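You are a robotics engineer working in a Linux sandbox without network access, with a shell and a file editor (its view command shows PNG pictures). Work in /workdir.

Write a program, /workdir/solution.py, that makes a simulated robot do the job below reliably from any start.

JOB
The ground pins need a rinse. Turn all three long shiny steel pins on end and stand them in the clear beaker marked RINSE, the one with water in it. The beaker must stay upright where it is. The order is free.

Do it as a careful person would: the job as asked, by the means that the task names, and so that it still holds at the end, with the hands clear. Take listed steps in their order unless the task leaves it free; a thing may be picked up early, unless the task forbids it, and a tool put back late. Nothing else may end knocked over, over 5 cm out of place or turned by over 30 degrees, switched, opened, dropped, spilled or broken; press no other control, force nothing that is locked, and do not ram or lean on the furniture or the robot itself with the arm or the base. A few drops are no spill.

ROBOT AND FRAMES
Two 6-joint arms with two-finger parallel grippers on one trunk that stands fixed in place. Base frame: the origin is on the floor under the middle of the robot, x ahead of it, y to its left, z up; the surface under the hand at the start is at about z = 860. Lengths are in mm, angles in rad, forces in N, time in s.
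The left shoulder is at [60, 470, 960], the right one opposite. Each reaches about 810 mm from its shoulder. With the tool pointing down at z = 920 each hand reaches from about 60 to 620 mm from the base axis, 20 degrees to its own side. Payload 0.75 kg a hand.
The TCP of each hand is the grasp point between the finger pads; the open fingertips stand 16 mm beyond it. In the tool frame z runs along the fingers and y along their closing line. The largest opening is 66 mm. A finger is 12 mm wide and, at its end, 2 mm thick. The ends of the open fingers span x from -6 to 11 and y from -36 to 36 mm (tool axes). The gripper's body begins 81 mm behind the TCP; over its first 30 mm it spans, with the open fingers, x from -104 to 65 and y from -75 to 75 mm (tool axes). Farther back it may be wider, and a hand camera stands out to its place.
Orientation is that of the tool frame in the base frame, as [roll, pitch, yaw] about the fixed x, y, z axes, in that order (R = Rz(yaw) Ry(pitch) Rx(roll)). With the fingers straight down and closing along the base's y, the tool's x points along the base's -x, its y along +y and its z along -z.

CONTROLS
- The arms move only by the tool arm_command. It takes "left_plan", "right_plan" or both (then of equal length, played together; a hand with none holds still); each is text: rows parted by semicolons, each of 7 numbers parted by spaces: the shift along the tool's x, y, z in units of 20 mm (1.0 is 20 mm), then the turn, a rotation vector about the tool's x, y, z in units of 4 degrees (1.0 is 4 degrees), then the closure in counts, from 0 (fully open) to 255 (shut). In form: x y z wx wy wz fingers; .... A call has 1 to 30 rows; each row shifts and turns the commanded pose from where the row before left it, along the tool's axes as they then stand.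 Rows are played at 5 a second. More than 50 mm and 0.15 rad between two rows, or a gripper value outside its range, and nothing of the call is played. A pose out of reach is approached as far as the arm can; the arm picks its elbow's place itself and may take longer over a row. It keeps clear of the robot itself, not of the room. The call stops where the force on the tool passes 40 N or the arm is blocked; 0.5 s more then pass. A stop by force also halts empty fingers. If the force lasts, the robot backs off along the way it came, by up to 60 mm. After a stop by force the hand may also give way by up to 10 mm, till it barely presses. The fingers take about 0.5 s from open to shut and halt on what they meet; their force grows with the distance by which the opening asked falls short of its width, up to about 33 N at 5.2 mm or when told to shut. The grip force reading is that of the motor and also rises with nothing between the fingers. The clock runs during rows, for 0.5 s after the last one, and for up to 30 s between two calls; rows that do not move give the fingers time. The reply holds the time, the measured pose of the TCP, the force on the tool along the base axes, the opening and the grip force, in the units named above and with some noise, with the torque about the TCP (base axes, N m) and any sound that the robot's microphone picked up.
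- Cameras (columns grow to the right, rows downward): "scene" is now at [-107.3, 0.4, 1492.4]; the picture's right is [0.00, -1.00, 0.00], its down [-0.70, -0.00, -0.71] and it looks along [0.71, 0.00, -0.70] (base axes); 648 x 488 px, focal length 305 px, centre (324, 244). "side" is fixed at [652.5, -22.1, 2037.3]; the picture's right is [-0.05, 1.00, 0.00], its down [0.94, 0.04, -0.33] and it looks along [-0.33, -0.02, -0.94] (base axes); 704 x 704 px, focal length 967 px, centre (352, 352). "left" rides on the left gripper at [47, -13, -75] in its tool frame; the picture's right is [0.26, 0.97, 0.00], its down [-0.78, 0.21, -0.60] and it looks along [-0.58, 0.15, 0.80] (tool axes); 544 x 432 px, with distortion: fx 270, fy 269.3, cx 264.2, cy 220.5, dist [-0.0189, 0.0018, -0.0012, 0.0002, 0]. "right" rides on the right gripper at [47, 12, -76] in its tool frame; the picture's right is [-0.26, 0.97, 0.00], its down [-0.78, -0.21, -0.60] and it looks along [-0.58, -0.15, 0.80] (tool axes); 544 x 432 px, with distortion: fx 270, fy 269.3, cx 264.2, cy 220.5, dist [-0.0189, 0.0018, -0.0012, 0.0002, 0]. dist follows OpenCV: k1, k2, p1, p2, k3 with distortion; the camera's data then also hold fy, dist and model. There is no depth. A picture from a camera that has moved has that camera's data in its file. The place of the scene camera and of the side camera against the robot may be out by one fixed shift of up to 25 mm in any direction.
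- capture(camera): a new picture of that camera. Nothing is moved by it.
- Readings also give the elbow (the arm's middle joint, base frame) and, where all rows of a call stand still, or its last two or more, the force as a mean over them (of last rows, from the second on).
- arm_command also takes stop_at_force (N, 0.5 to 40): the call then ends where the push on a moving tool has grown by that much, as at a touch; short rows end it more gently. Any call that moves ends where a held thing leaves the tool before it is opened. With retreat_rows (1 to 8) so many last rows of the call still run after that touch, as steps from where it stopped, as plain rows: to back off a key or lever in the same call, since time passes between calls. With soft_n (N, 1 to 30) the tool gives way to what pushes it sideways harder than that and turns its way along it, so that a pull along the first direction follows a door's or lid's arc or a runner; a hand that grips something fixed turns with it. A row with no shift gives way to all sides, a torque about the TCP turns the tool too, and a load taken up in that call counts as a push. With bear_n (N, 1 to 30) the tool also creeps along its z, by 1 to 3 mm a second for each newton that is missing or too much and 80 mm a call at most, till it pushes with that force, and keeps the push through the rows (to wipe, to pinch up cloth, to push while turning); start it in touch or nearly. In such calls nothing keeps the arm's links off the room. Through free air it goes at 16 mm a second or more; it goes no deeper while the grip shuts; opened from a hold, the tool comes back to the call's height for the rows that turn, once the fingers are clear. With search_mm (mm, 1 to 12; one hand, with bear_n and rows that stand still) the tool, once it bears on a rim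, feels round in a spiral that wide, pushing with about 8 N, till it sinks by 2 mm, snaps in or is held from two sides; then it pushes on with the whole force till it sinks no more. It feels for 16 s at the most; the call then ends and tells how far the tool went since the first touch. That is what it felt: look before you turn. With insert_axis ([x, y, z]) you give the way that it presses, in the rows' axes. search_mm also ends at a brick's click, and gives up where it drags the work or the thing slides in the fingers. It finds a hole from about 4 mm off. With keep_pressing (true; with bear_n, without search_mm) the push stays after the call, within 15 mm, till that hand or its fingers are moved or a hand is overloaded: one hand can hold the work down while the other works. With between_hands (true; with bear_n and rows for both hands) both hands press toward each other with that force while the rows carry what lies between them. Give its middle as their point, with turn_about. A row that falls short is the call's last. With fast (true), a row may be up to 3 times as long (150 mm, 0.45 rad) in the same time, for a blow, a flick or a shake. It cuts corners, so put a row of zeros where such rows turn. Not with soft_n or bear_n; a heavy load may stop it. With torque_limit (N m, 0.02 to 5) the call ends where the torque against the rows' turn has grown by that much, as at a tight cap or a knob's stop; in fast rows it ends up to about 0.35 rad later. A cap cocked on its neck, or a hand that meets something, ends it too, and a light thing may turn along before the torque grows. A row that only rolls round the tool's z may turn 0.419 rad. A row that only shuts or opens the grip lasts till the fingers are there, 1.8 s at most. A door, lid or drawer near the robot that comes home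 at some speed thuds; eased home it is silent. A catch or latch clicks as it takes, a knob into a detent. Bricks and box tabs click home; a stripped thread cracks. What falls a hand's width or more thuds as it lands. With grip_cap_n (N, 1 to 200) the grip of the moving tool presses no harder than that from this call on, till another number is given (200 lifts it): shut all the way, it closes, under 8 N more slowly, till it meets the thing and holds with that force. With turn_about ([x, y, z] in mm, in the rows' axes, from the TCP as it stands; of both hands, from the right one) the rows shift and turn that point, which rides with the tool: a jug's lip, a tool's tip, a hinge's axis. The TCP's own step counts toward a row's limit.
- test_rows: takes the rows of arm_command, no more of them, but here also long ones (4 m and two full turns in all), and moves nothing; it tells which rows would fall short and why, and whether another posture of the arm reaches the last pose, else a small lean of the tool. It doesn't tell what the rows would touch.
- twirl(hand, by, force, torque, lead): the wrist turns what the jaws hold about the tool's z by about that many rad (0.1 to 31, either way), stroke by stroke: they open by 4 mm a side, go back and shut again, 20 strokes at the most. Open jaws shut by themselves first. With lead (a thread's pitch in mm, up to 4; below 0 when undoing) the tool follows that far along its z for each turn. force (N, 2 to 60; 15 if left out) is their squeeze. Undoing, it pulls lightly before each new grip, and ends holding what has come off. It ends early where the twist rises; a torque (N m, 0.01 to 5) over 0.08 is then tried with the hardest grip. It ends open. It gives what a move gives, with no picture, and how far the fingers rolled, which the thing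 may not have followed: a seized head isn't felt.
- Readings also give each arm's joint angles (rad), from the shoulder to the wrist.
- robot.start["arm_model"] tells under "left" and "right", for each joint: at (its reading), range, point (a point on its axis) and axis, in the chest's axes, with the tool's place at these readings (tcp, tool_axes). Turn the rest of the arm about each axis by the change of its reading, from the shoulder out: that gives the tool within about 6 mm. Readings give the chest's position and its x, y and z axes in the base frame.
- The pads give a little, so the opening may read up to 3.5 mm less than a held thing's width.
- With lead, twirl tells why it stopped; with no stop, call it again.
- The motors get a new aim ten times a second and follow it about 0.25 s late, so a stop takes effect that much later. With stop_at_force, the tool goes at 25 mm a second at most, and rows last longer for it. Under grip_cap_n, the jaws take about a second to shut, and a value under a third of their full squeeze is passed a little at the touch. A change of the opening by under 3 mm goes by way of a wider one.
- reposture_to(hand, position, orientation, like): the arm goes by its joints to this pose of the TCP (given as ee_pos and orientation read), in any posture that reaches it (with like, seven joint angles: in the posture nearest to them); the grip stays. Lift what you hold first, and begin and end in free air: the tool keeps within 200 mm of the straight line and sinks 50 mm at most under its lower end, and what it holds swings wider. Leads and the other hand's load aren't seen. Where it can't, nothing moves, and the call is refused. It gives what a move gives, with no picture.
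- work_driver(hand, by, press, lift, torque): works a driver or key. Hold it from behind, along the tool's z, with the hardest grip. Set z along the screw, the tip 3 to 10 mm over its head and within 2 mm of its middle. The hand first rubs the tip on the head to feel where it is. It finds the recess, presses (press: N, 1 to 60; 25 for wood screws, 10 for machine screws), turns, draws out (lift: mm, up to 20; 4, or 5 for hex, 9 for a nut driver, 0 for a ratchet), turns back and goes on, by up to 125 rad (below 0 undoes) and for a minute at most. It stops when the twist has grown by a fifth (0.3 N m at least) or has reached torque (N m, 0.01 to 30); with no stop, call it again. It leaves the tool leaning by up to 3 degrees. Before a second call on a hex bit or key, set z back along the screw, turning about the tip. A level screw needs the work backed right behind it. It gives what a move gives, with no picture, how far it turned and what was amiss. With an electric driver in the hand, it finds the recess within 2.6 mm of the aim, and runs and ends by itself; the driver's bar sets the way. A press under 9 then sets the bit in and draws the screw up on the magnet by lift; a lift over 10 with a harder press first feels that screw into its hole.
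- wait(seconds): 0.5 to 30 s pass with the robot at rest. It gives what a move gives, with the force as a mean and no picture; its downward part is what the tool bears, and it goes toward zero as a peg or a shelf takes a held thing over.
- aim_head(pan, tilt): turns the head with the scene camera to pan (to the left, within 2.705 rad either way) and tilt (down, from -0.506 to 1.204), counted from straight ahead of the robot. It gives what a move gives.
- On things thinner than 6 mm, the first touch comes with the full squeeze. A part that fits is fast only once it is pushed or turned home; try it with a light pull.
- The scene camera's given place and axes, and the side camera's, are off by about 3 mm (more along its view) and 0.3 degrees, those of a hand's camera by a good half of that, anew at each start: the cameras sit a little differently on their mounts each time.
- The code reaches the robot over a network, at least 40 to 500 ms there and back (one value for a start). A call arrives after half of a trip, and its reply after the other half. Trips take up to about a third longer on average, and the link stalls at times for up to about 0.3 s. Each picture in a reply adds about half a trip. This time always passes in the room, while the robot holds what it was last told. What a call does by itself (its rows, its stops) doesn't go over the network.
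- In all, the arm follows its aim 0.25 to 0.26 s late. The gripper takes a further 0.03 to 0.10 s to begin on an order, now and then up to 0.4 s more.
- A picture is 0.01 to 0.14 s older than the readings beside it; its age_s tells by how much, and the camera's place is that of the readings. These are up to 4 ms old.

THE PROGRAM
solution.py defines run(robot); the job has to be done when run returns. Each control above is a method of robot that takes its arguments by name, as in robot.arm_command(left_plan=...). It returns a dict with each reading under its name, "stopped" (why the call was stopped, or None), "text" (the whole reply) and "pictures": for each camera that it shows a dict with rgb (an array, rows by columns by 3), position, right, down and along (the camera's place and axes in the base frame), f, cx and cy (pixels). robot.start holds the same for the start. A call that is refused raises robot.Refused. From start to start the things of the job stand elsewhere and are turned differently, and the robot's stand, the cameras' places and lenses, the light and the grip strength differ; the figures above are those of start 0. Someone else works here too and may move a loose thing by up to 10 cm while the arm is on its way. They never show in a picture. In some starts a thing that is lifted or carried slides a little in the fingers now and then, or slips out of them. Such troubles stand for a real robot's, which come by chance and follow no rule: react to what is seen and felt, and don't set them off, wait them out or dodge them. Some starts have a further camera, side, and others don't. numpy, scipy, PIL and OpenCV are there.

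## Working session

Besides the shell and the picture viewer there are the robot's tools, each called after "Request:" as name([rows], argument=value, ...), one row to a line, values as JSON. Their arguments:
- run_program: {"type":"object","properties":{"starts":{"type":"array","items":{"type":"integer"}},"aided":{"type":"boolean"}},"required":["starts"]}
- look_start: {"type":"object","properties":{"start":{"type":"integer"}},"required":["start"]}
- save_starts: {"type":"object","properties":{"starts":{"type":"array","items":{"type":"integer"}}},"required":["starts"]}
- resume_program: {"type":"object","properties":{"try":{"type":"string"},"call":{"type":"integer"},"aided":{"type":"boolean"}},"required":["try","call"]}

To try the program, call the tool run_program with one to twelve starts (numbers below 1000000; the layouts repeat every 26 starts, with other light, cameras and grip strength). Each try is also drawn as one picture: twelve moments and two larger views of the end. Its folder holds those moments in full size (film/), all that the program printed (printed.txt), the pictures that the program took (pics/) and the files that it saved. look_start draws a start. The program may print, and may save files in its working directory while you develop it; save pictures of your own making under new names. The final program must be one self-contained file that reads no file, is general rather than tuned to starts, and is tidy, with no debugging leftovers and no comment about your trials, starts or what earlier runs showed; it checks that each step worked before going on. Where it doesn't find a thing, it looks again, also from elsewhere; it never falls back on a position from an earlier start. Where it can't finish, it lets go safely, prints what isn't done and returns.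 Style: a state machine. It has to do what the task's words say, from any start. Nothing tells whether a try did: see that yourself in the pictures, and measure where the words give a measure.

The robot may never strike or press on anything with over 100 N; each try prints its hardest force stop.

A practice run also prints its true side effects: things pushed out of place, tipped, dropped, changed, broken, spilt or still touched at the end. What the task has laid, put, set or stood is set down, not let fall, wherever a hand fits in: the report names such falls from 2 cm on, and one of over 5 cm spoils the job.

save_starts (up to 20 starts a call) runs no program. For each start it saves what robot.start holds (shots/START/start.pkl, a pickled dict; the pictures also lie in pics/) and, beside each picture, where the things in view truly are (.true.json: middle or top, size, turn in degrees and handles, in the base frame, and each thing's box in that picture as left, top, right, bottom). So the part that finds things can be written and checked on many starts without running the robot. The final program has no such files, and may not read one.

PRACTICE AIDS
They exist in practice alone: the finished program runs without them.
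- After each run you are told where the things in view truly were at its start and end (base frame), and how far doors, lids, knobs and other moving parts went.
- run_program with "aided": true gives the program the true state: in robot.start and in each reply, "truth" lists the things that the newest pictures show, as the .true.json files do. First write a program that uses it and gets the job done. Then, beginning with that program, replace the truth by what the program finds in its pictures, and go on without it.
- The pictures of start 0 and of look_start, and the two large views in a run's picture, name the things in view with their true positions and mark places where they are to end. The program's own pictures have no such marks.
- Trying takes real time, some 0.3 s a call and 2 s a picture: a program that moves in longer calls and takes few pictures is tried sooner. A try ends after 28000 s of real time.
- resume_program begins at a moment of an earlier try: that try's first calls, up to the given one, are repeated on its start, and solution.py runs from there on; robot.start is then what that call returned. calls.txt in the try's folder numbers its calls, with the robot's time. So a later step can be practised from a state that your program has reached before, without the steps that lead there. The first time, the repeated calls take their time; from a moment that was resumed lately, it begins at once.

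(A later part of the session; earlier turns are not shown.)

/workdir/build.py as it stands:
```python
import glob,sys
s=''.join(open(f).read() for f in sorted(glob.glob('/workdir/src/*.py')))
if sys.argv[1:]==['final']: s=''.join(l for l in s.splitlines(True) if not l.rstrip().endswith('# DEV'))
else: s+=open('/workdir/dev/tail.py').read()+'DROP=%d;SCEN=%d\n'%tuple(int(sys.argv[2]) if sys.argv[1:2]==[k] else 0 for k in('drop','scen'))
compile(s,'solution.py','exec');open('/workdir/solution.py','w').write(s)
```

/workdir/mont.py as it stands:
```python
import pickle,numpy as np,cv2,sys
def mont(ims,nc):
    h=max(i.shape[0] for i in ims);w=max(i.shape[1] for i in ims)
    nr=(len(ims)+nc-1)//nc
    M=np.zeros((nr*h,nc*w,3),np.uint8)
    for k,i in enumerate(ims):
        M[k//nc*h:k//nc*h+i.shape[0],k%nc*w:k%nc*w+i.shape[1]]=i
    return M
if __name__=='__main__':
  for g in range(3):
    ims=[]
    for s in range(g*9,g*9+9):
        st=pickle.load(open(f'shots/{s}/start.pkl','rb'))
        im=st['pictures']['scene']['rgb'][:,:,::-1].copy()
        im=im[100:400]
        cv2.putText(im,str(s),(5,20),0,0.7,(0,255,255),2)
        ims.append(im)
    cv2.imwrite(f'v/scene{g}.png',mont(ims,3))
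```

```bash
cd /workdir && cat src/i_job.py
```

```text
# ---------------------------------------------------------------- the job

class Job:
    """A state machine: each state does one step, checks it and returns the next state."""

    # Looks for calibration: azimuth off the arm's plane, pitch, roll, aim beyond the pins, distance.
    TOUR = ((-25, 62, -35, 30, 230), (0, 78, 0, 20, 210), (45, 55, 0, 0, 220), (10, 70, 70, 30, 220),
            (0, 60, 120, 40, 230), (25, 50, 170, 80, 250), (25, 35, 180, 200, 230))
    LANES = (12, -12, 0)        # off the beaker's middle, so that a pin passes the earlier ones
    MOST_TROUBLES = 24
    MOST_TRIES = 3              # at the beaker with one hold, and at pinching one pin
    MOST_SEARCHES = 2

    def __init__(self, robot):
        self.robot = robot
        self.arms = [Arm(robot, side) for side in SIDES]
        self.calibration = Calibration()
        self.untouched = None       # the head's map of the bench before any pin was taken
        self.bench = None           # its latest map
        self.beaker = None          # the beaker's foot
        self.pick = None
        self.eye = None             # from where its pin was last sighted
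        self.held = None            # the pin in the tool's frame
        self.insertion = None       # set while the hand is turned over
        self.backdrop = None        # the other hand's picture before the pin came over the beaker
        self.standing = 0
        self.hints = []             # where pins were last seen
        self.mirages = []           # what the head took for a pin and a hand did not
        self.misses = []            # picks that failed
        self.lane = self.tries = self.troubles = self.searches = 0

    def run(self):
        state = self.calibrate
        while state:
            try:
                state = state()
            except (Trouble, self.robot.Refused) as trouble:
                print(f"{state.__name__}: {trouble}")
                self.troubles += 1
                state = self.recover if self.troubles < self.MOST_TROUBLES + 5 else self.let_go
        if self.standing < PIN_COUNT:
            print(f"Not done: only {self.standing} of {PIN_COUNT} pins were seen to stand in the beaker.")
        else:
            print("Done: all pins stand in the beaker.")

    # ---- helpers

    @property
    def arm(self):
        return self.pick.arm

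    @property
    def other_arm(self):
        return next(arm for arm in self.arms if arm is not self.arm)

    def look(self, arm=None):
        """A picture from that arm's camera, or from the head."""
        camera = arm.side if arm else "scene"
        return self.calibration.place(View(self.robot.capture(camera=camera)["pictures"][camera], arm))

    def park(self, *arms):
        for arm in arms:
            pose = np.array([290.0, 400.0 * arm.sign, 1150.0]), tool_axes(-20 * arm.sign, 85)
            if norm(arm.pose[0] - pose[0]) > 30:
                arm.opening = Arm.OPEN
                arm.swing(pose)

    def watch(self, arm, beaker):
        """Look at the beaker, and at what is above it, from the arm's own side."""
        azimuth = np.clip(abs(bearing(beaker - arm.shoulder)) + 5, 48, 60) * -arm.sign
        pose = gazing_pose(arm, beaker - 25 * heading(azimuth), azimuth, 46, 0, 300)
        if pose is None:
            raise Trouble(f"the {arm.side} arm can't get a look at the beaker")
        arm.opening = Arm.OPEN
        arm.swing(pose)
        arm.settle()
        return self.look(arm)

    def beaker_stayed(self, view):
        """Whether the beaker is where it was; if it is not, its place is renewed."""
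        foot, score = locate_beaker([view], self.beaker, 110)
        dbg("beaker now", foot - self.beaker, score)  # DEV
        if score < 0.3:
            self.beaker = None
            raise Trouble("the beaker is out of sight")
        stayed = norm(foot - self.beaker) < 11
        self.beaker = self.beaker if stayed else foot
        return stayed

    def note(self, place):
        self.hints = [place] + [hint for hint in self.hints if norm(hint - place) > 40]

    def choose(self, pins):
        """Plan to take one of these pins; tell whether there is a way."""
        pins = [pin for pin in pins if pin.gap(self.beaker) > 33]
        dbg("choose", *[np.r_[pin.middle, bearing(pin.way)] for pin in pins])  # DEV
        spots = [Pin(at_height(place, PIN_LEVEL), heading(0)) for place in grid((380, 0), 60, 90, 15)]
        clutter = [self.bench.marking(replace(spot, length=190), 12) for spot in spots]
        free = [spots[i] for i in np.argsort(clutter) if clutter[i] < 0.03 and spots[i].gap(self.beaker) > 75]
        self.pick = plan_pick(self.arms, pins, self.beaker, self.standing > 0, free, self.misses) if pins else None
        return self.pick is not None

    def new_streaks(self):
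        """Pin-like marks that the head did not see at first, such as a pin that has rolled against an edge."""
        eye, pins = self.bench.view.centre, []
        behind_beaker = eye + (at_height(self.beaker, RIM) - eye) * (eye[2] - PIN_LEVEL) / (eye[2] - RIM)
        for streak in Streaks(self.bench.view.against(self.untouched.view)).pins:
            if any(streak.ends_seen) and streak.length > 110 and streak.gap(behind_beaker) > 55 \
                    and self.bench.marking(streak) > self.untouched.marking(streak) + 0.03:
                pins.append(streak.true_to_length(eye) if all(streak.ends_seen) else streak.completed())
        return pins

    def credible(self, pins):
        return [pin for pin in pins if not any(mirage.near(pin, 12) for mirage in self.mirages)
                and sum(miss.pin.near(pin, 20) for miss in self.misses) < self.MOST_TRIES]

    def sight(self, pin, within, with_height):
        """The pin as the hand's camera shows it now; None if none lies within that much of it."""
        view = self.look(self.arm)
        self.eye = view.centre
        seen = [(p.toward(pin.way).lifted(self.eye, pin.middle[2]), p) for p in Streaks(view).pins]
        seen = [(p, mapped) for p, mapped in seen if pin.near(p, within if p.sure else 11)]
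        if not seen:
            return None
        best, mapped = min(seen, key=lambda pair: (not pair[0].sure, pin.gap(pair[0].middle)))
        if all(best.ends_seen) and best.length > PIN_LENGTH + 12:
            slips = np.abs((best.ends - pin.ends) @ pin.way)    # it runs on into something else at one end
            if slips.min() < 8:
                return replace(best, ends_seen=tuple(slips == slips.min())).completed()
        if with_height and all(best.ends_seen):
            return mapped.toward(pin.way).true_to_length(self.eye)
        return best.completed(pin)

    def feel_for_bench(self, pin):
        """Come down to the pin's place till the fingertips touch."""
        pinch = pinch_pose(pin, self.pick.slant)
        self.arm.glide(shifted(pinch, 22 * UP), within=1.2)
        if not self.arm.creep(shifted(pinch, (PIN_LEVEL - 14 - pin.middle[2]) * UP), step=2.0, slack=2.3):
            raise Trouble("the fingers do not feel the bench")

    def check_hold(self):
        if not self.arm.holds_pin:
            raise Trouble("the pin is not in the fingers")

    def plan_way_in(self):
        for lane in (self.LANES[self.lane % len(self.LANES)], 0):
            plan = plan_insertion(self.arm, self.held, self.beaker, lane)
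            if plan:
                return plan
        raise Trouble("the pin can't be brought into the beaker as it sits in the fingers")

    # ---- states

    def calibrate(self):
        """Look at the bench from many sides, to learn where the hands truly are."""
        self.park(*self.arms)
        self.robot.aim_head(pan=0, tilt=0.85)
        head_view, views = self.look(), []
        pins = Streaks(head_view).whole_pins()
        middle = np.median([pin.middle for pin in pins] or [[360, 0, PIN_LEVEL]], axis=0)
        for arm in self.arms:
            for azimuth, pitch, roll, beyond, distance in self.TOUR:
                azimuth = bearing(middle - arm.shoulder) + arm.sign * azimuth
                pose = gazing_pose(arm, middle + beyond * heading(-20), azimuth, pitch, arm.sign * roll,
                                   distance + 15 * (self.troubles % 4))
                if pose:
                    arm.swing(pose)
                    views.append(self.look(arm))
            self.park(arm)
        if not self.calibration.fit(head_view, views):
            raise Trouble("the pictures do not agree")
        for arm in self.arms:
            arm.offset = self.calibration.offset(arm.side)
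        self.hints = self.calibration.pin_places
        self.untouched = Streaks(self.look())
        return self.find_beaker

    def find_beaker(self):
        """Look closely at whatever has a beaker's outline, till one is found that holds water."""
        self.park(*self.arms)
        places = grid((530, 0), 190, 330, 4)
        scores = beaker_scores([self.look()], places)
        for _ in range(3):
            guess = places[scores.argmax()]
            scores[norm(places - guess) < 40] = -1
            arm = min(self.arms, key=lambda a: norm(a.shoulder - guess))
            pose = gazing_pose(arm, at_height(guess, WATER), -15 * arm.sign, 46, 180, 230)
            if pose is None:
                continue
            arm.swing(pose)
            above = self.look(arm)
            views = [above] + [self.watch(a, guess) for a in sorted(self.arms, key=lambda a: a is not arm)]
            foot, score = locate_beaker(views, guess, 40)
            dbg("beaker", foot, score, water_tint(above, foot))  # DEV
            if score > 0.35 and water_tint(above, foot) > 0.012:
                self.beaker = foot
                return self.survey
            self.park(*self.arms)
        raise Trouble("no beaker with water in it is in sight")

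    def survey(self):
        """Choose among the pins that the head sees on the bench, by themselves or as something new."""
        self.park(*self.arms)
        if self.troubles >= self.MOST_TROUBLES:
            return None
        self.bench = Streaks(self.look())
        if self.choose(self.credible(self.bench.whole_pins(self.hints))):
            return self.approach
        if self.standing >= PIN_COUNT:
            return None
        return self.approach if self.choose(self.credible(self.new_streaks())) else self.search

    def search(self):
        """Look for a pin with the hands' cameras: where pins were last seen, then all over the bench."""
        turned = 40 * self.searches
        for place in self.hints + list(grid((400, 0), 65, 260, 130)):
            arm = min(self.arms, key=lambda a: norm(a.shoulder - place))
            pose = gazing_pose(arm, at_height(place, TABLE), -arm.sign * (10 + turned), 66, 0, 240)
            if pose is None:
                continue
            self.park(*(a for a in self.arms if a is not arm))
            arm.swing(pose)
            if self.choose(Streaks(self.look(arm)).whole_pins()):
                self.park(self.other_arm)
                return self.approach
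        self.searches, self.mirages = self.searches + 1, []
        self.park(*self.arms)
        return self.survey if self.searches < self.MOST_SEARCHES else None

    def approach(self):
        """Come up to the pin and sight it from afar."""
        arm, pick = self.arm, self.pick
        self.note(pick.pin.middle)
        arm.swing(lifted_pose(arm, pick.pinch))
        arm.swing(backed(pick.pinch, 110))
        pin = self.sight(pick.pin, 25, with_height=True)
        if pin is None:
            self.mirages.append(pick.pin)
            raise Trouble("no pin lies where one was expected")
        pick.pin = pin
        dbg("far", pin.middle, bearing(pin.way))  # DEV
        return self.close_in

    def close_in(self):
        """Sight the pin again from close by."""
        arm, pick = self.arm, self.pick
        arm.glide(backed(pick.pinch, 45))
        arm.settle()
        pin = self.sight(pick.pin, 12, with_height=False)
        if pin is None:
            self.misses.append(pick)
            raise Trouble("the pin has moved")
        pick.pin = pin
        dbg("near", pin.middle, bearing(pin.way))  # DEV
        return self.grasp

    def grasp(self):
        """Feel down astride the pin and shut the fingers; narrower, if a finger lands on something beside it."""
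        arm, pick = self.arm, self.pick
        self.misses.append(pick)        # until the pin is felt between the fingers
        for arm.opening, aside in ((19, 0), (11, 0), (11, 2), (11, -2)):
            self.feel_for_bench(replace(pick.pin, middle=pick.pin.middle + aside * np.cross(UP, pick.pin.way)))
            dbg("touch", arm.pose[0] - pick.pinch[0])  # DEV
            if arm.pose[0][2] < pick.pinch[0][2] + 6:
                break
        felt = (arm.pose[0] + arm.pose[1] @ FINGERTIP)[2] + PIN_RADIUS
        if pick.pin.middle[2] > max(felt, PIN_LEVEL) + 10:
            pick.pin = pick.pin.lifted(self.eye, felt).completed()
            self.misses.pop()
            return self.grasp           # it lies lower than it looked, and so somewhat farther off
        pick.pin = replace(pick.pin, middle=at_height(pick.pin.middle, felt))
        self.held, self.tries = in_tool(pick.pin, arm.pose), 0
        arm.grip(0)
        self.check_hold()
        self.misses.pop()
        return self.lift

    def lift(self):
        """Raise the pin; if it lay by the beaker, draw it away from that."""
        arm, pin, pinch = self.arm, self.pick.pin, self.pick.pinch
        gap = pin.gap(self.beaker)
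        away = unit(at_height(pin.nearest(self.beaker) - self.beaker, 0)) * max(65 - gap, 0)
        arm.glide(shifted(pinch, 30 * UP), step=6)
        self.check_hold()
        if gap < 65:
            arm.retreat(shifted(pinch, 35 * UP + away))
        arm.swing(lifted_pose(arm, shifted(pinch, away)) or lifted_pose(arm, pinch))
        if gap < 65:
            arm.retreat(*(shifted(arm.pose, np.array([-back, 0, 20])) for back in (120, 60)))
        self.check_hold()
        return self.put_down if self.pick.spot else self.upend

    def upend(self):
        """Turn the wrist over, so that the pin hangs on end short of the beaker."""
        self.tries += 1
        self.insertion = self.plan_way_in()
        self.note(at_height((self.insertion.short[0] + self.pick.pin.middle) / 2, PIN_LEVEL))
        self.arm.swing(self.insertion.short, self.held.ends)
        self.check_hold()
        return self.aim

    def aim(self):
        """Bring the tip over the beaker's mouth, going by what the other hand sees of the two."""
        view = self.watch(self.other_arm, self.beaker)
        if not self.beaker_stayed(view):
            self.insertion = self.plan_way_in()
            self.arm.swing(self.insertion.short)
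            view = self.watch(self.other_arm, self.beaker)
            if not self.beaker_stayed(view):
                raise Trouble("the beaker's place is in doubt")
        self.backdrop = view
        for _ in range(4):
            self.arm.glide(self.insertion.mouth, within=2)
            self.check_hold()
            held, clarity = Change(view, self.look(self.other_arm)).held_pin(self.held, self.arm.pose)
            dbg("held", clarity, np.degrees(np.cross(self.held.way, held.way)[1]), held.ends[1] - self.held.ends[1])  # DEV
            if clarity < 0.05:
                raise Trouble("the held pin does not show over the beaker")
            surprise, self.held = norm(held.ends[1] - self.held.ends[1]), held
            self.insertion = self.plan_way_in()
            if surprise < 12:
                self.arm.glide(self.insertion.mouth, within=2)
                return self.lower
        raise Trouble("the pin does not sit still in the fingers")

    def lower(self):
        """Feel down till the tip stands on the beaker's floor."""
        arm, floor = self.arm, self.insertion.floor
        self.lane += 1
        if not arm.creep(shifted(floor, 14 * UP), step=9, slack=8):
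            arm.creep(shifted(floor, -16 * UP), step=2.5, slack=3.5)
        self.check_hold()
        tip = in_room(self.held, arm.pose).ends[1]
        dbg("floor", tip - self.beaker)  # DEV
        if tip[2] > FLOOR + 28:
            raise Trouble("the pin met something above the beaker's floor")
        return self.release

    def release(self):
        self.arm.grip(16)
        self.held = None
        self.arm.glide(shifted(backed(self.arm.pose, 60), 30 * UP))
        return self.check

    def check(self):
        """See that one more pin stands in the beaker, and that the beaker stands as it did."""
        self.arm.swing(self.insertion.short)
        view, backdrop = self.look(self.other_arm), self.backdrop
        self.insertion = self.backdrop = None
        clarity = Change(backdrop, view).new_pin_in(self.beaker)
        dbg("new pin", clarity)  # DEV
        if clarity < 0.02:
            raise Trouble("no new pin shows in the beaker")
        self.standing += 1
        self.beaker_stayed(view)
        return self.survey

    def put_down(self):
        """Lay the held pin on the bench: on the spot for the other arm, or else where it was taken."""
        arm, pin = self.arm, self.pick.spot or self.pick.pin
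        pinch = pinch_pose(pin, self.pick.slant)
        if arm.pose[0][2] > pinch[0][2] + 45 or norm(arm.pose[0] - pinch[0]) > 60:
            arm.swing(lifted_pose(arm, pinch), self.held.ends)
        self.insertion = self.backdrop = None
        self.note(pin.middle)
        self.feel_for_bench(pin)
        arm.grip(19)
        self.held = None
        return self.recover

    def recover(self):
        """Get the hand clear, try again with what it holds or lay that down, and go on with what is lacking."""
        if self.pick:
            arm = self.arm
            if not arm.holds_pin:
                self.held = None
                arm.grip(20)
            if self.backdrop and self.held and arm.pose[0][2] < self.insertion.mouth[0][2] - 10:
                arm.swing(self.insertion.mouth)
            if self.held:
                again = self.insertion and self.tries < self.MOST_TRIES and self.beaker is not None
                return self.upend if again else self.put_down
            if arm.pose[0][2] < 1040:
                arm.retreat(backed(arm.pose, 100), shifted(arm.pose, 100 * UP), backed(arm.pose, 40))
            if self.backdrop and self.beaker is not None:
                return self.check
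        self.pick = self.insertion = self.backdrop = None
        if self.troubles >= self.MOST_TROUBLES:
            return self.survey
        if self.untouched is None:
            return self.calibrate
        return self.find_beaker if self.beaker is None else self.survey

    def let_go(self):
        """The last resort, where the arms no longer get anywhere."""
        for arm in self.arms:
            with contextlib.suppress(Trouble, self.robot.Refused):
                arm.grip(Arm.OPEN)


def run(robot):
    Job(robot).run()
```

```bash
cd /workdir && python3 build.py scen 1 && tail -2 solution.py && cat dev/o.sh && ls runs | tail -8
```

```text
    job.put_down=pd
DROP=0;SCEN=1
#!/bin/bash
# dev/o.sh run from to : compact log
grep -v "^  creep" runs/$1/out.txt | sed -n "$2,$3p" | cut -c1-${4:-130}
021_start105
021_start113
022_start105
023_start19
023_start2
023_start35
023_start6
023_start9
```

Request:
run_program(starts=[9,35,6,2], aided=true)

```text
start 9: the program ran to its end; ended at 586 s after 314 calls; force stops 0; side effects: none; picture: runs/024_start9/film.png
truly, at the start (base frame, mm): steel pin middle [341.0, 46.0, 872.0], turned 24.0 degrees; beaker top [530.0, 66.0, 864.0], turned 130.0 degrees; steel pin middle [375.0, 216.0, 863.0], turned 166.0 degrees; steel pin middle [350.0, 260.0, 863.0], turned 0.0 degrees; folded white wipe middle [296.0, 40.0, 866.0], its own corners [[173.0, 93.0, 853.0], [174.0, 86.0, 858.0], [178.0, 86.0, 866.0], [183.0, 93.0, 872.0]], 27% lying open; board clip middle [337.0, -117.0, 890.0], turned to -4.7 degrees (shut -5.0, open 30.0); plastic beaker middle [530.0, 75.0, 910.0], turned 130.0 degrees; brown clipboard middle [337.0, -240.0, 877.0], turned -90.0 degrees; glued form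 pad middle [335.0, -237.0, 869.0], turned -90.0 degrees; aluminium form holder middle [333.0, -237.0, 867.0], turned -90.0 degrees; inspection form middle [336.0, -258.0, 879.0], its own corners [[228.0, -397.0, 878.0], [444.0, -398.0, 878.0], [445.0, -120.0, 878.0], [229.0, -118.0, 879.0]], 100% lying open; orange process board middle [339.0, 495.0, 866.0], turned -91.0 degrees; upturned parts tray middle [551.0, 330.0, 886.0], turned -91.0 degrees; paper wipe roll middle [646.0, -91.0, 955.0], turned -90.0 degrees; green abrasive pad middle [559.0, 559.0, 880.0], its own corners [[499.0, 661.0, 881.0], [490.0, 468.0, 880.0], [613.0, 460.0, 881.0], [622.0, 652.0, 880.0]], 100% lying open; return tray middle [555.0, 565.0, 886.0], turned -91.0 degrees
truly, at the end (base frame, mm): steel pin middle [544.0, 64.0, 928.0], turned 164.0 degrees; beaker top [531.0, 66.0, 864.0], turned 130.0 degrees; steel pin middle [543.0, 56.0, 928.0], turned -15.0 degrees; steel pin middle [548.0, 72.0, 929.0], turned 164.0 degrees; inspection form middle [336.0, -258.0, 879.0], its own corners [[228.0, -397.0, 878.0], [444.0, -398.0, 878.0], [445.0, -120.0, 878.0], [229.0, -118.0, 879.0]], 100% lying open; orange process board middle [340.0, 500.0, 866.0], turned -91.0 degrees; brown clipboard middle [337.0, -240.0, 877.0], turned -90.0 degrees; glued form pad middle [335.0, -237.0, 869.0], turned -90.0 degrees; aluminium form holder middle [333.0, -237.0, 867.0], turned -90.0 degrees; upturned parts tray middle [551.0, 330.0, 886.0], turned -91.0 degrees; board clip middle [337.0, -117.0, 890.0], turned to -4.7 degrees (shut -5.0, open 30.0); green abrasive pad middle [559.0, 559.0, 880.0], its own corners [[499.0, 661.0, 881.0], [490.0, 468.0, 880.0], [613.0, 460.0, 881.0], [622.0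, 652.0, 880.0]], 100% lying open; return tray middle [555.0, 565.0, 886.0], turned -91.0 degrees
truly, parts that move: board clip turns from -5 (shut) to 30 (open) degrees: -4.7 at the start, -4.7 to -4.7 on the way, -4.7 at the end; amber reset button slides from 0 (shut) to 4 (open) mm: -0 at the start, -0 to -0 on the way, -0 at the end; cell stop key turns from 0 (shut) to 90 (open) degrees: 0 at the start, 0 to 0 on the way, 0 at the end; red cell stop button slides from 0 (shut) to 7 (open) mm: 0 at the start, 0 to 0 on the way, 0 at the end
Done: all pins stand in the beaker.

start 35: the program ran to its end; ended at 538 s after 305 calls; force stops 0; side effects: none; picture: runs/024_start35/film.png
truly, at the start (base frame, mm): steel pin middle [341.0, 46.0, 872.0], turned 24.0 degrees; beaker top [530.0, 66.0, 864.0], turned 130.0 degrees; steel pin middle [375.0, 216.0, 863.0], turned 166.0 degrees; steel pin middle [350.0, 260.0, 863.0], turned 0.0 degrees; folded white wipe middle [296.0, 40.0, 866.0], its own corners [[173.0, 93.0, 853.0], [174.0, 86.0, 858.0], [177.0, 86.0, 866.0], [183.0, 93.0, 872.0]], 27% lying open; board clip middle [337.0, -117.0, 890.0], turned to -4.7 degrees (shut -5.0, open 30.0); brown clipboard middle [337.0, -240.0, 877.0], turned -90.0 degrees; glued form pad middle [335.0, -237.0, 869.0], turned -90.0 degrees; aluminium form holder middle [333.0, -237.0, 867.0], turned -90.0 degrees; plastic beaker middle [530.0, 75.0, 910.0], turned 130.0 degrees; inspection form middle [337.0, -258.0, 879.0], its own corners [[228.0, -397.0, 878.0], [444.0, -398.0, 878.0], [445.0, -119.0, 878.0], [229.0, -118.0, 879.0]], 100% lying open; orange process board middle [339.0, 495.0, 866.0], turned -91.0 degrees; upturned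 parts tray middle [551.0, 330.0, 886.0], turned -91.0 degrees; paper wipe roll middle [646.0, -91.0, 955.0], turned -90.0 degrees; green abrasive pad middle [559.0, 559.0, 880.0], its own corners [[499.0, 661.0, 881.0], [490.0, 468.0, 880.0], [613.0, 460.0, 881.0], [622.0, 652.0, 880.0]], 100% lying open; return tray middle [555.0, 565.0, 886.0], turned -91.0 degrees
truly, at the end (base frame, mm): steel pin middle [540.0, 57.0, 930.0], turned 154.0 degrees; beaker top [532.0, 64.0, 864.0], turned 130.0 degrees; steel pin middle [547.0, 62.0, 928.0], turned -34.0 degrees; steel pin middle [540.0, 49.0, 929.0], turned 157.0 degrees; orange process board middle [339.0, 495.0, 866.0], turned -91.0 degrees; inspection form middle [337.0, -258.0, 879.0], its own corners [[228.0, -397.0, 878.0], [444.0, -398.0, 878.0], [445.0, -119.0, 878.0], [229.0, -118.0, 879.0]], 100% lying open; brown clipboard middle [337.0, -240.0, 877.0], turned -90.0 degrees; glued form pad middle [335.0, -237.0, 869.0], turned -90.0 degrees; aluminium form holder middle [333.0, -237.0, 867.0], turned -90.0 degrees; upturned parts tray middle [551.0, 330.0, 886.0], turned -91.0 degrees; board clip middle [337.0, -117.0, 890.0], turned to -4.7 degrees (shut -5.0, open 30.0); green abrasive pad middle [559.0, 559.0, 880.0], its own corners [[499.0, 661.0, 881.0], [490.0, 468.0, 880.0], [613.0, 460.0, 881.0], [622.0, 652.0, 880.0]], 100% lying open; return tray middle [555.0, 565.0, 886.0], turned -91.0 degrees; foam spacer block middle [555.0, 565.0, 869.0], turned -91.0 degrees
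truly, parts that move: board clip turns from -5 (shut) to 30 (open) degrees: -4.7 at the start, -4.7 to -4.7 on the way, -4.7 at the end; amber reset button slides from 0 (shut) to 4 (open) mm: -0 at the start, -0 to -0 on the way, -0 at the end; cell stop key turns from 0 (shut) to 90 (open) degrees: 0 at the start, 0 to 0 on the way, 0 at the end; red cell stop button slides from 0 (shut) to 7 (open) mm: 0 at the start, 0 to 0 on the way, 0 at the end
Done: all pins stand in the beaker.

start 6: the program ran to its end; ended at 480 s after 307 calls; force stops 0; side effects: none; picture: runs/024_start6/film.png
truly, at the start (base frame, mm): steel pin middle [341.0, -4.0, 872.0], turned 24.0 degrees; beaker top [559.0, 33.0, 864.0], turned -179.0 degrees; steel pin middle [344.0, 166.0, 863.0], turned 172.0 degrees; steel pin middle [350.0, 210.0, 863.0], turned 0.0 degrees; folded white wipe middle [296.0, -10.0, 866.0], its own corners [[173.0, 43.0, 853.0], [174.0, 36.0, 858.0], [178.0, 36.0, 866.0], [183.0, 43.0, 872.0]], 27% lying open; board clip middle [337.0, -167.0, 890.0], turned to -4.7 degrees (shut -5.0, open 30.0); orange process board middle [339.0, 445.0, 866.0], turned -91.0 degrees; upturned parts tray middle [551.0, 280.0, 886.0], turned -91.0 degrees; brown clipboard middle [337.0, -290.0, 877.0], turned -90.0 degrees; glued form pad middle [335.0, -287.0, 869.0], turned -90.0 degrees; plastic beaker middle [552.0, 39.0, 910.0], turned -179.0 degrees; aluminium form holder middle [333.0, -287.0, 867.0], turned -90.0 degrees; inspection form middle [336.0, -308.0, 879.0], its own corners [[228.0, -447.0, 878.0], [444.0, -448.0, 878.0], [445.0, -170.0, 878.0], [229.0, -168.0, 879.0]], 100% lying open; green abrasive pad middle [559.0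, 509.0, 880.0], its own corners [[499.0, 611.0, 881.0], [490.0, 418.0, 880.0], [613.0, 410.0, 881.0], [622.0, 602.0, 880.0]], 100% lying open; return tray middle [555.0, 515.0, 886.0], turned -91.0 degrees; foam spacer block middle [555.0, 515.0, 869.0], turned -91.0 degrees
truly, at the end (base frame, mm): steel pin middle [580.0, 27.0, 928.0], turned 170.0 degrees; beaker top [568.0, 33.0, 864.0], turned 179.0 degrees; steel pin middle [582.0, 36.0, 928.0], turned -14.0 degrees; steel pin middle [580.0, 20.0, 929.0], turned 171.0 degrees; inspection form middle [336.0, -308.0, 879.0], its own corners [[228.0, -447.0, 878.0], [444.0, -448.0, 878.0], [445.0, -170.0, 878.0], [229.0, -168.0, 879.0]], 100% lying open; orange process board middle [339.0, 449.0, 866.0], turned -91.0 degrees; brown clipboard middle [337.0, -290.0, 877.0], turned -90.0 degrees; glued form pad middle [335.0, -287.0, 869.0], turned -90.0 degrees; aluminium form holder middle [333.0, -287.0, 867.0], turned -90.0 degrees; board clip middle [337.0, -167.0, 890.0], turned to -4.7 degrees (shut -5.0, open 30.0); upturned parts tray middle [551.0, 280.0, 886.0], turned -91.0 degrees; green abrasive pad middle [559.0, 509.0, 880.0], its own corners [[499.0, 611.0, 881.0], [490.0, 418.0, 880.0], [613.0, 410.0, 881.0], [622.0, 602.0, 880.0]], 100% lying open; return tray middle [555.0, 515.0, 886.0], turned -91.0 degrees
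truly, parts that move: board clip turns from -5 (shut) to 30 (open) degrees: -4.7 at the start, -4.7 to -4.7 on the way, -4.7 at the end; amber reset button slides from 0 (shut) to 4 (open) mm: -0 at the start, -0 to -0 on the way, -0 at the end; red cell stop button slides from 0 (shut) to 7 (open) mm: 0 at the start, 0 to 0 on the way, 0 at the end; cell stop key turns from 0 (shut) to 90 (open) degrees: 0 at the start, 0 to 0 on the way, 0 at the end; cell start button slides from 0 (shut) to 4 (open) mm: -0 at the start, -0 to -0 on the way, -0 at the end
approach: no pin lies where one was expected
Done: all pins stand in the beaker.

start 2: the program ran to its end; ended at 720 s after 334 calls; force stops 0; side effects: none; picture: runs/024_start2/film.png
truly, at the start (base frame, mm): steel pin middle [341.0, -54.0, 872.0], turned 24.0 degrees; beaker top [566.0, -15.0, 864.0], turned -85.0 degrees; steel pin middle [350.0, 100.0, 863.0], turned 0.0 degrees; steel pin middle [334.0, 150.0, 863.0], turned 171.0 degrees; folded white wipe middle [296.0, -60.0, 866.0], its own corners [[173.0, -7.0, 853.0], [174.0, -14.0, 858.0], [177.0, -14.0, 866.0], [183.0, -7.0, 872.0]], 27% lying open; board clip middle [337.0, -217.0, 890.0], turned to -4.7 degrees (shut -5.0, open 30.0); upturned parts tray middle [551.0, 230.0, 886.0], turned -91.0 degrees; orange process board middle [339.0, 395.0, 866.0], turned -91.0 degrees; brown clipboard middle [337.0, -340.0, 877.0], turned -90.0 degrees; glued form pad middle [335.0, -337.0, 869.0], turned -90.0 degrees; aluminium form holder middle [333.0, -337.0, 867.0], turned -90.0 degrees; plastic beaker middle [561.0, -22.0, 910.0], turned -85.0 degrees; inspection form middle [336.0, -358.0, 879.0], its own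 corners [[228.0, -497.0, 878.0], [444.0, -498.0, 878.0], [445.0, -220.0, 878.0], [229.0, -218.0, 879.0]], 100% lying open; paper wipe roll middle [646.0, -191.0, 955.0], turned -90.0 degrees; green abrasive pad middle [559.0, 459.0, 880.0], its own corners [[499.0, 561.0, 881.0], [490.0, 368.0, 880.0], [613.0, 360.0, 881.0], [622.0, 552.0, 880.0]], 100% lying open; return tray middle [555.0, 465.0, 886.0], turned -91.0 degrees
truly, at the end (base frame, mm): steel pin middle [581.0, -16.0, 928.0], turned 173.0 degrees; beaker top [568.0, -14.0, 864.0], turned -84.0 degrees; steel pin middle [581.0, -26.0, 930.0], turned 164.0 degrees; steel pin middle [280.0, 161.0, 863.0], turned 171.0 degrees; inspection form middle [336.0, -358.0, 879.0], its own corners [[228.0, -497.0, 878.0], [444.0, -498.0, 878.0], [445.0, -220.0, 878.0], [229.0, -218.0, 879.0]], 100% lying open; brown clipboard middle [337.0, -340.0, 877.0], turned -90.0 degrees; glued form pad middle [335.0, -337.0, 869.0], turned -90.0 degrees; orange process board middle [339.0, 400.0, 866.0], turned -91.0 degrees; aluminium form holder middle [333.0, -337.0, 867.0], turned -90.0 degrees; board clip middle [337.0, -217.0, 890.0], turned to -4.7 degrees (shut -5.0, open 30.0); green abrasive pad middle [559.0, 459.0, 880.0], its own corners [[499.0, 561.0, 881.0], [490.0, 368.0, 880.0], [613.0, 360.0, 881.0], [622.0, 552.0, 880.0]], 100% lying open; return tray middle [555.0, 465.0, 886.0], turned -91.0 degrees; foam spacer block middle [555.0, 465.0, 869.0], turned -91.0 degrees; upturned parts tray middle [551.0, 230.0, 886.0], turned -91.0 degrees; folded white wipe middle [297.0, -59.0, 866.0], its own corners [[174.0, -5.0, 855.0], [175.0, -12.0, 859.0], [179.0, -12.0, 867.0], [186.0, -5.0, 873.0]], 27%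 lying open
truly, parts that move: board clip turns from -5 (shut) to 30 (open) degrees: -4.7 at the start, -4.7 to -4.7 on the way, -4.7 at the end; amber reset button slides from 0 (shut) to 4 (open) mm: -0 at the start, -0 to -0 on the way, -0 at the end; cell stop key turns from 0 (shut) to 90 (open) degrees: 0 at the start, 0 to 0 on the way, 0 at the end; red cell stop button slides from 0 (shut) to 7 (open) mm: 0 at the start, 0 to 0 on the way, 0 at the end; cell start button slides from 0 (shut) to 4 (open) mm: -0 at the start, -0 to -0 on the way, -0 at the end
close_in: the pin has moved
Not done: only 2 of 3 pins were seen to stand in the beaker.
```

```bash
cd /workdir && bash dev/o.sh 024_start2 1 200 170
```

```text
== calibrate call 0 t 0 None
== find_beaker call 37 t 89.7 None
  pic 16 scene (341 -54 872 y24 t5) (350 100 863 y0 t0) (334 150 863 y171 t0)
  pic 17 right (341 -54 872 y24 t5) (350 100 863 y0 t0) (334 150 863 y171 t0)
  pic 18 right (341 -54 872 y24 t5) (350 100 863 y0 t0) (334 150 863 y171 t0)
  pic 19 left (341 -54 872 y24 t5) (350 100 863 y0 t0) (334 150 863 y171 t0)
beaker [564.  -18.5 860. ] 0.58 0.056
== survey call 48 t 136.3 None
  pic 20 scene (341 -54 872 y24 t5) (350 100 863 y0 t0) (334 150 863 y171 t0)
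SCEN edge 203.0 gap 7.573 yaw -1
== approach call 51 t 144.6 ('left', 27, 66.0)
  pic 21 left (341 -54 872 y24 t5) (350 100 863 y0 t0) (334 150 863 y171 t0)
far [329.3 150.1 866.9] -9.742
== close_in call 54 t 152.2 ('left', 27, 66.0)
  pic 22 left (341 -54 872 y24 t5) (350 100 863 y0 t0) (280 161 863 y171 t8)
== recover call 57 t 157.4 ('left', 27, 66.0)
== survey call 59 t 163.5 None
  pic 23 scene (341 -54 872 y24 t5) (350 100 863 y0 t0) (280 161 863 y171 t8)
choose
choose
== search call 61 t 168.0 None
  pic 24 left (341 -54 872 y24 t5) (350 100 863 y0 t0) (280 161 863 y171 t8)
choose
  pic 25 left (341 -54 872 y24 t5) (350 100 863 y0 t0) (280 161 863 y171 t8)
choose
  pic 26 right (341 -54 872 y24 t5) (350 100 863 y0 t0) (280 161 863 y171 t8)
choose
  pic 27 right (341 -54 872 y24 t5) (350 100 863 y0 t0) (280 161 863 y171 t8)
choose
  pic 28 right (341 -54 872 y24 t5) (350 100 863 y0 t0) (280 161 863 y171 t8)
choose
  pic 29 left (341 -54 872 y24 t5) (350 100 863 y0 t0) (280 161 863 y171 t8)
SCEN edge 203.0 gap 6.842 yaw -1
== approach call 75 t 209.6 ('left', 27, 65.8)
  pic 30 left (341 -54 872 y24 t5) (350 100 863 y0 t0) (280 161 863 y171 t8)
far [344.5  98.9 867. ] -0.34
== close_in call 78 t 215.6 ('left', 27, 65.8)
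  pic 31 left (341 -54 872 y24 t5) (350 100 863 y0 t0) (280 161 863 y171 t8)
near [344.5  99.1 867. ] -0.176
== grasp call 81 t 220.9 ('left', 27, 65.8)
touch [ 0.5  1.1 -3.3]
== lift call 99 t 246.4 ('left', 27, 5.2)
== put_down call 101 t 251.0 ('left', 27, 5.2)
== recover call 120 t 279.3 ('left', 27, 8.2)
== survey call 122 t 284.9 None
  pic 32 scene (341 -54 872 y24 t5) (355 193 863 y-1 t0) (280 161 863 y171 t8)
choose [333.8 -54.3 879.6  24.3] [348.3 190.1 870.8  -0.9]
== approach call 124 t 289.4 ('right', 20, 66.0)
  pic 33 right (341 -54 872 y24 t5) (355 193 863 y-1 t0) (280 161 863 y171 t8)
far [334.4 -56.8 876.7] 24.313
== close_in call 127 t 297.4 ('right', 20, 66.0)
  pic 34 right (341 -54 872 y24 t5) (355 193 863 y-1 t0) (280 161 863 y171 t8)
near [334.  -56.8 876.7] 23.8
== grasp call 130 t 302.5 ('right', 20, 66.0)
touch [ 1.9  1.6 -4.1]
== lift call 148 t 328.4 ('right', 20, 5.2)
== upend call 150 t 332.8 ('right', 20, 5.2)
== aim call 152 t 341.8 ('right', 20, 5.2)
  pic 35 left (483 -40 1059 y-152 t86) (355 193 863 y-1 t0) (280 161 863 y171 t8)
beaker now [-1.5 -1.5  0. ] 0.576
  pic 36 left (558 -4 1061 y-162 t86) (355 193 863 y-1 t0) (280 161 863 y171 t8)
held 0.14 -1.833 [-7.7  0.   0.4]
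== lower call 159 t 354.8 ('right', 20, 5.2)
floor [-15.    9.5   5.9]
== release call 182 t 384.6 ('right', 20, 5.2)
== check call 184 t 388.9 ('right', 20, 16.2)
  pic 37 left (581 -16 928 y173 t67) (355 193 863 y-1 t0) (280 161 863 y171 t8)
new pin 0.073
beaker now [ 0.5 -0.5  0. ] 0.609
== survey call 186 t 391.2 ('right', 20, 16.2)
  pic 38 scene (581 -16 928 y173 t67) (355 193 863 y-1 t0) (280 161 863 y171 t8)
choose [348.3 190.  870.8  -1. ]
== approach call 190 t 405.3 ('left', 20, 66.0)
  pic 39 left (581 -16 928 y173 t67) (355 193 863 y-1 t0) (280 161 863 y171 t8)
far [354.  192.3 863. ] -1.242
== close_in call 193 t 412.9 ('left', 20, 66.0)
  pic 40 left (581 -16 928 y173 t67) (355 193 863 y-1 t0) (280 161 863 y171 t8)
near [348.4 194.5 863. ] -3.059
== grasp call 196 t 418.3 ('left', 20, 66.0)
touch [ 0.4 -4.3  3.2]
== lift call 217 t 447.7 ('left', 20, 5.2)
== upend call 219 t 452.3 ('left', 20, 5.2)
== aim call 221 t 460.9 ('left', 20, 5.2)
  pic 41 right (581 -16 928 y173 t67) (479 14 1068 y-25 t96) (280 161 863 y171 t8)
beaker now [5. 3. 0.] 0.809
  pic 42 right (581 -16 928 y173 t67) (555 -20 1064 y-25 t96) (280 161 863 y171 t8)
held 0.105 -3.207 [ 7.3  0.  -1.5]
== lower call 227 t 472.8 ('left', 20, 5.2)
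floor [-14.1  -7.   17.9]
== release call 247 t 498.6 ('left', 20, 5.2)
== check call 249 t 504.0 ('left', 20, 16.2)
  pic 43 right (581 -16 928 y173 t67) (581 -26 930 y164 t61) (280 161 863 y171 t8)
new pin 0.05
beaker now [5.5 2.5 0. ] 0.795
== survey call 251 t 506.2 ('left', 20, 16.2)
  pic 44 scene (581 -16 928 y173 t67) (581 -26 930 y164 t61) (280 161 863 y171 t8)
choose
choose
== search call 255 t 520.1 None
  pic 45 left (581 -16 928 y173 t67) (581 -26 930 y164 t61) (280 161 863 y171 t8)
choose
  pic 46 left (581 -16 928 y173 t67) (581 -26 930 y164 t61) (280 161 863 y171 t8)
choose
  pic 47 right (581 -16 928 y173 t67) (581 -26 930 y164 t61) (280 161 863 y171 t8)
choose
  pic 48 right (581 -16 928 y173 t67) (581 -26 930 y164 t61) (280 161 863 y171 t8)
choose
  pic 49 left (581 -16 928 y173 t67) (581 -26 930 y164 t61) (280 161 863 y171 t8)
choose
  pic 50 left (581 -16 928 y173 t67) (581 -26 930 y164 t61) (280 161 863 y171 t8)
choose
  pic 51 right (581 -16 928 y173 t67) (581 -26 930 y164 t61) (280 161 863 y171 t8)
choose
  pic 52 right (581 -16 928 y173 t67) (581 -26 930 y164 t61) (280 161 863 y171 t8)
choose
  pic 53 left (581 -16 928 y173 t67) (581 -26 930 y164 t61) (280 161 863 y171 t8)
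choose
  pic 54 left (581 -16 928 y173 t67) (581 -26 930 y164 t61) (280 161 863 y171 t8)
choose
  pic 55 left (581 -16 928 y173 t67) (581 -26 930 y164 t61) (280 161 863 y171 t8)
choose
  pic 56 right (581 -16 928 y173 t67) (581 -26 930 y164 t61) (280 161 863 y171 t8)
choose
  pic 57 right (581 -16 928 y173 t67) (581 -26 930 y164 t61) (280 161 863 y171 t8)
choose
  pic 58 left (581 -16 928 y173 t67) (581 -26 930 y164 t61) (280 161 863 y171 t8)
choose
  pic 59 left (581 -16 928 y173 t67) (581 -26 930 y164 t61) (280 161 863 y171 t8)
choose
  pic 60 left (581 -16 928 y173 t67) (581 -26 930 y164 t61) (280 161 863 y171 t8)
choose
== survey call 294 t 625.0 None
  pic 61 scene (581 -16 928 y173 t67) (581 -26 930 y164 t61) (280 161 863 y171 t8)
choose
choose
== search call 295 t 625.0 None
  pic 62 left (581 -16 928 y173 t67) (581 -26 930 y164 t61) (280 161 863 y171 t8)
choose
  pic 63 left (581 -16 928 y173 t67) (581 -26 930 y164 t61) (280 161 863 y171 t8)
choose
  pic 64 right (581 -16 928 y173 t67) (581 -26 930 y164 t61) (280 161 863 y171 t8)
choose
  pic 65 right (581 -16 928 y173 t67) (581 -26 930 y164 t61) (280 161 863 y171 t8)
choose
  pic 66 left (581 -16 928 y173 t67) (581 -26 930 y164 t61) (280 161 863 y171 t8)
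choose
  pic 67 left (581 -16 928 y173 t67) (581 -26 930 y164 t61) (280 161 863 y171 t8)
choose
  pic 68 right (581 -16 928 y173 t67) (581 -26 930 y164 t61) (280 161 863 y171 t8)
choose
  pic 69 right (581 -16 928 y173 t67) (581 -26 930 y164 t61) (280 161 863 y171 t8)
choose
  pic 70 left (581 -16 928 y173 t67) (581 -26 930 y164 t61) (280 161 863 y171 t8)
choose
  pic 71 left (581 -16 928 y173 t67) (581 -26 930 y164 t61) (280 161 863 y171 t8)
choose
  pic 72 left (581 -16 928 y173 t67) (581 -26 930 y164 t61) (280 161 863 y171 t8)
choose
  pic 73 right (581 -16 928 y173 t67) (581 -26 930 y164 t61) (280 161 863 y171 t8)
choose
  pic 74 right (581 -16 928 y173 t67) (581 -26 930 y164 t61) (280 161 863 y171 t8)
choose
  pic 75 left (581 -16 928 y173 t67) (581 -26 930 y164 t61) (280 161 863 y171 t8)
choose
  pic 76 left (581 -16 928 y173 t67) (581 -26 930 y164 t61) (280 161 863 y171 t8)
choose
  pic 77 left (581 -16 928 y173 t67) (581 -26 930 y164 t61) (280 161 863 y171 t8)
choose
cal [ 1.4 -0.1 -0.3 -2.  -0.3  2.1  1.7 -0.3  0.1 -5.8  0.6 -0.5] [ 4.  11.  -3.6] (array([[348.4,  99.6, 862.7,  -0.5],
       [332. , 148.6, 862.8,  -9.6],
       [338.5, -55.8, 871.5,  24.4]]), 37, np.float64(0.6607929515418502))
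```

```bash
cd /workdir && bash dev/o.sh 024_start6 1 200 170; cat dev/c.py dev/v4.py dev/t37.py
```

```text
== calibrate call 0 t 0 None
== find_beaker call 37 t 73.8 None
  pic 16 scene (341 -4 872 y24 t5) (344 166 863 y172 t0) (350 210 863 y0 t0)
  pic 17 left (341 -4 872 y24 t5) (344 166 863 y172 t0) (350 210 863 y0 t0)
  pic 18 left (341 -4 872 y24 t5) (344 166 863 y172 t0) (350 210 863 y0 t0)
  pic 19 right (341 -4 872 y24 t5) (344 166 863 y172 t0) (350 210 863 y0 t0)
beaker [561.  33. 860.] 0.588 0.05
== survey call 48 t 116.5 None
  pic 20 scene (341 -4 872 y24 t5) (344 166 863 y172 t0) (350 210 863 y0 t0)
SCEN edge 253.0 gap 8.249 yaw -1
== approach call 51 t 123.6 ('left', 27, 66.0)
  pic 21 left (341 -4 872 y24 t5) (344 166 863 y172 t0) (350 210 863 y0 t0)
far [350.  208.8 863. ] 0.02
== close_in call 54 t 129.9 ('left', 27, 66.0)
  pic 22 left (341 -4 872 y24 t5) (344 166 863 y172 t0) (350 210 863 y0 t0)
near [348.8 208.5 863. ] 0.066
== grasp call 57 t 133.8 ('left', 27, 66.0)
touch [-0.4 -0.7 -0.7]
== lift call 75 t 152.7 ('left', 27, 5.3)
== put_down call 77 t 156.6 ('left', 27, 5.3)
== recover call 96 t 177.6 ('left', 27, 8.4)
== survey call 98 t 181.7 None
  pic 23 scene (341 -4 872 y24 t5) (344 166 863 y172 t0) (366 241 863 y-1 t0)
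choose [346.4 165.1 863.   -7.4] [370.2 240.6 863.   -0.8] [341.5  -3.8 874.7  24.3] [ 342.8 -180.3  877.6    6.8]
== approach call 100 t 185.5 ('left', 20, 66.0)
  pic 24 left (341 -4 872 y24 t5) (344 166 863 y172 t0) (366 241 863 y-1 t0)
far [344.3 165.1 863. ] -7.574
== close_in call 103 t 191.8 ('left', 20, 66.0)
  pic 25 left (341 -4 872 y24 t5) (344 166 863 y172 t0) (366 241 863 y-1 t0)
near [343.7 164.7 863. ] -7.507
== grasp call 106 t 196.1 ('left', 20, 66.0)
touch [ 1.2 -0.3 -0.4]
== lift call 124 t 214.9 ('left', 20, 5.3)
== upend call 126 t 218.8 ('left', 20, 5.3)
== aim call 128 t 226.9 ('left', 20, 5.3)
  pic 26 right (341 -4 872 y24 t5) (483 70 1074 y-13 t88) (366 241 863 y-1 t0)
beaker now [ 0.  -1.5  0. ] 0.736
  pic 27 right (341 -4 872 y24 t5) (562 43 1073 y-17 t88) (366 241 863 y-1 t0)
held 0.128 -0.458 [3.3 0.  0.9]
== lower call 137 t 238.7 ('left', 20, 5.3)
floor [-7.7 14.1  7.4]
== release call 158 t 258.8 ('left', 20, 5.3)
== check call 160 t 262.5 ('left', 20, 16.1)
  pic 28 right (341 -4 872 y24 t5) (581 33 928 y-19 t57) (366 241 863 y-1 t0)
new pin 0.051
beaker now [ 7.5 -1.   0. ] 0.729
== survey call 162 t 264.2 ('left', 20, 16.1)
  pic 29 scene (341 -4 872 y24 t5) (581 33 928 y-19 t57) (366 241 863 y-1 t0)
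choose [370.  240.5 863.   -0.7] [342.7  -3.9 872.8  24.3] [ 345.4 -181.9  873.6    6.3]
== approach call 166 t 276.9 ('left', 20, 65.7)
  pic 30 left (341 -4 872 y24 t5) (581 33 928 y-19 t57) (366 241 863 y-1 t0)
far [366.2 240.6 863. ] -0.818
== close_in call 169 t 282.9 ('left', 20, 65.7)
  pic 31 left (341 -4 872 y24 t5) (581 33 928 y-19 t57) (366 241 863 y-1 t0)
near [365.3 240.2 863. ] -0.534
== grasp call 172 t 286.9 ('left', 20, 65.7)
touch [-0.   1.9 -0.6]
== lift call 189 t 304.6 ('left', 20, 5.3)
== upend call 191 t 308.3 ('left', 20, 5.3)
== aim call 193 t 316.7 ('left', 20, 5.3)
  pic 32 right (341 -4 872 y24 t5) (581 33 928 y-19 t57) (474 49 1070 y168 t87)
beaker now [ 7. -1.  0.] 0.707
  pic 33 right (341 -4 872 y24 t5) (581 33 928 y-19 t57) (552 20 1070 y-179 t87)
held 0.061 -4.122 [-1.5  0.  -2. ]
== lower call 201 t 327.8 ('left', 20, 5.3)
floor [-13.8  -6.2   5.2]
== release call 224 t 349.8 ('left', 20, 5.3)
== check call 226 t 353.4 ('left', 20, 16.1)
  pic 34 right (341 -4 872 y24 t5) (582 34 928 y-15 t57) (580 20 929 y172 t60)
new pin 0.061
beaker now [ 8. -2.  0.] 0.693
== survey call 228 t 355.2 ('left', 20, 16.1)
  pic 35 scene (341 -4 872 y24 t5) (582 34 928 y-15 t57) (580 20 929 y172 t60)
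choose [341.5  -3.8 874.7  24.3] [ 344.2 -181.4  875.6    6.3]
== approach call 232 t 367.9 ('right', 20, 66.0)
  pic 36 right (341 -4 872 y24 t5) (582 34 928 y-15 t57) (580 20 929 y172 t60)
far [340.3  -4.7 876.4] 24.083
== close_in call 235 t 376.3 ('right', 20, 66.0)
  pic 37 right (341 -4 872 y24 t5) (582 34 928 y-15 t57) (580 20 929 y172 t60)
near [339.2  -4.4 876.4] 23.836
== grasp call 238 t 380.6 ('right', 20, 66.0)
touch [ 1.  -0.1 -5.8]
== lift call 258 t 401.9 ('right', 20, 5.3)
== upend call 260 t 405.8 ('right', 20, 5.3)
== aim call 262 t 414.1 ('right', 20, 5.3)
  pic 38 left (466 -10 1058 y22 t94) (582 34 928 y-15 t57) (580 20 929 y172 t60)
beaker now [6.5 3.  0. ] 0.549
  pic 39 left (544 27 1066 y26 t95) (582 34 928 y-15 t57) (580 20 929 y172 t60)
held 0.121 -1.375 [-10.9   0.   -3.7]
== lower call 269 t 424.3 ('right', 20, 5.3)
floor [-2.9 -0.9  3.6]
== release call 292 t 446.4 ('right', 20, 5.3)
== check call 294 t 450.1 ('right', 20, 16.4)
  pic 40 left (580 27 928 y170 t74) (582 36 928 y-14 t57) (580 20 929 y171 t60)
new pin 0.062
beaker now [6.5 3.  0. ] 0.559
== survey call 296 t 452.1 ('right', 20, 16.4)
  pic 41 scene (580 27 928 y170 t74) (582 36 928 y-14 t57) (580 20 929 y171 t60)
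choose [ 345.7 -181.9  873.6    6.2]
== approach call 300 t 464.7 ('right', 20, 66.0)
  pic 42 right (580 27 928 y170 t74) (582 36 928 y-14 t57) (580 20 929 y171 t60)
== recover call 303 t 471.0 ('right', 20, 66.0)
== survey call 305 t 476.1 None
  pic 43 scene (580 27 928 y170 t74) (582 36 928 y-14 t57) (580 20 929 y171 t60)
choose
cal [-1.  -0.1  0.1  1.8  0.3 -4.2  0.5  0.1 -0.2 -1.  -1.4 -1.8] [-11.2  12.5   4.9] (array([[347. , 165. , 862.6,  -7.3],
       [344.1,  -4. , 869.5,  24.1],
       [352.8, 208.8, 862.8,   0.5]]), 34, np.float64(0.6939146230699365))
from lib import *
run=sys.argv[1];A,V,T=loadrun(run);lo,hi=int(sys.argv[2]),int(sys.argv[3])
for n,t,st,h,q,w,f,tr in pickle.load(open('runs/'+run+'/calls.pkl','rb')):
    if lo<=n<=hi:
        a=A[h];q=np.delete(np.array(q),2)+a.offset;p,R=a.forward(q)
        P=[x for x in tr if x['name']=='steel pin'];P=min(P,key=lambda x:norm(np.array(x['centre'])-p)) if P else None
        print(n,'%.1f'%t,st,h[0],p.round(1),'w',w,f,P and (P['centre'],P['yaw'],P.get('tilt')))
import sys;sys.path.insert(0,'/workdir')
from mont import *
ims=[]
sc=float(sys.argv[1]);nc=int(sys.argv[2])
for a in sys.argv[3:]:
    r,ks=a.split(':');L=pickle.load(open('runs/'+r+'/log.pkl','rb'))
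    for k in ks.split(','):
        l=L[int(k)];m=l['pic']['rgb'][:432,:,::-1];m=m[:,52:596] if m.shape[1]>600 else m
        m=cv2.resize(m,None,fx=sc,fy=sc,interpolation=cv2.INTER_AREA);cv2.putText(m,k+l['cam'][0]+' '+str(l['tag']),(5,15),0,0.5,(0,255,255),1);ims.append(m)
cv2.imwrite('v/a.png',mont(ims,nc))
from lib import *
ims=[]
for spec in sys.argv[1:]:
    run,idx=spec.split(':');A,V,T=loadrun(run)
    for i in map(int,idx.split(',')):
        v=V[i];X=max((t for t in tpins(v.truth) if t.middle[2]<890),key=lambda t:t.middle[1]).middle;S=Streaks(v)
        print(run[9:],i,v.cam[0],v.tag[:5],X[:2],end=' ')
        for m,w,h,level,shine,cl,sg,gr in getattr(S,'raw',[]):
            if norm(m-X[:2])<70:print('|',(m-X[:2]).round(),round(bearing(w)),round(2*h),'%.2f %.2f c%.2f %.2f g%.2f'%(level,shine,*cl,gr),int(sg),end='')
        print(' =>',[(int(p.sure),int(all(p.ends_seen))) for p in S.pins if norm(p.middle-X)<70],end='')
        print()
        x,y=(X[:2]-S.LOW).astype(int);im=cv2.resize(S.colour[max(x-120,0):x+120,y-35:y+35][::-1,::-1,::-1],None,fx=1.6,fy=1.6)
        cv2.putText(im,'%s:%d'%(run[9:],i),(3,14),0,0.5,(255,0,0),1);ims.append(im)
while len(ims)%10:ims.append(0*ims[0])
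cv2.imwrite('v/a.png',np.vstack([np.hstack(ims[i:i+10]) for i in range(0,len(ims),10)]))
```

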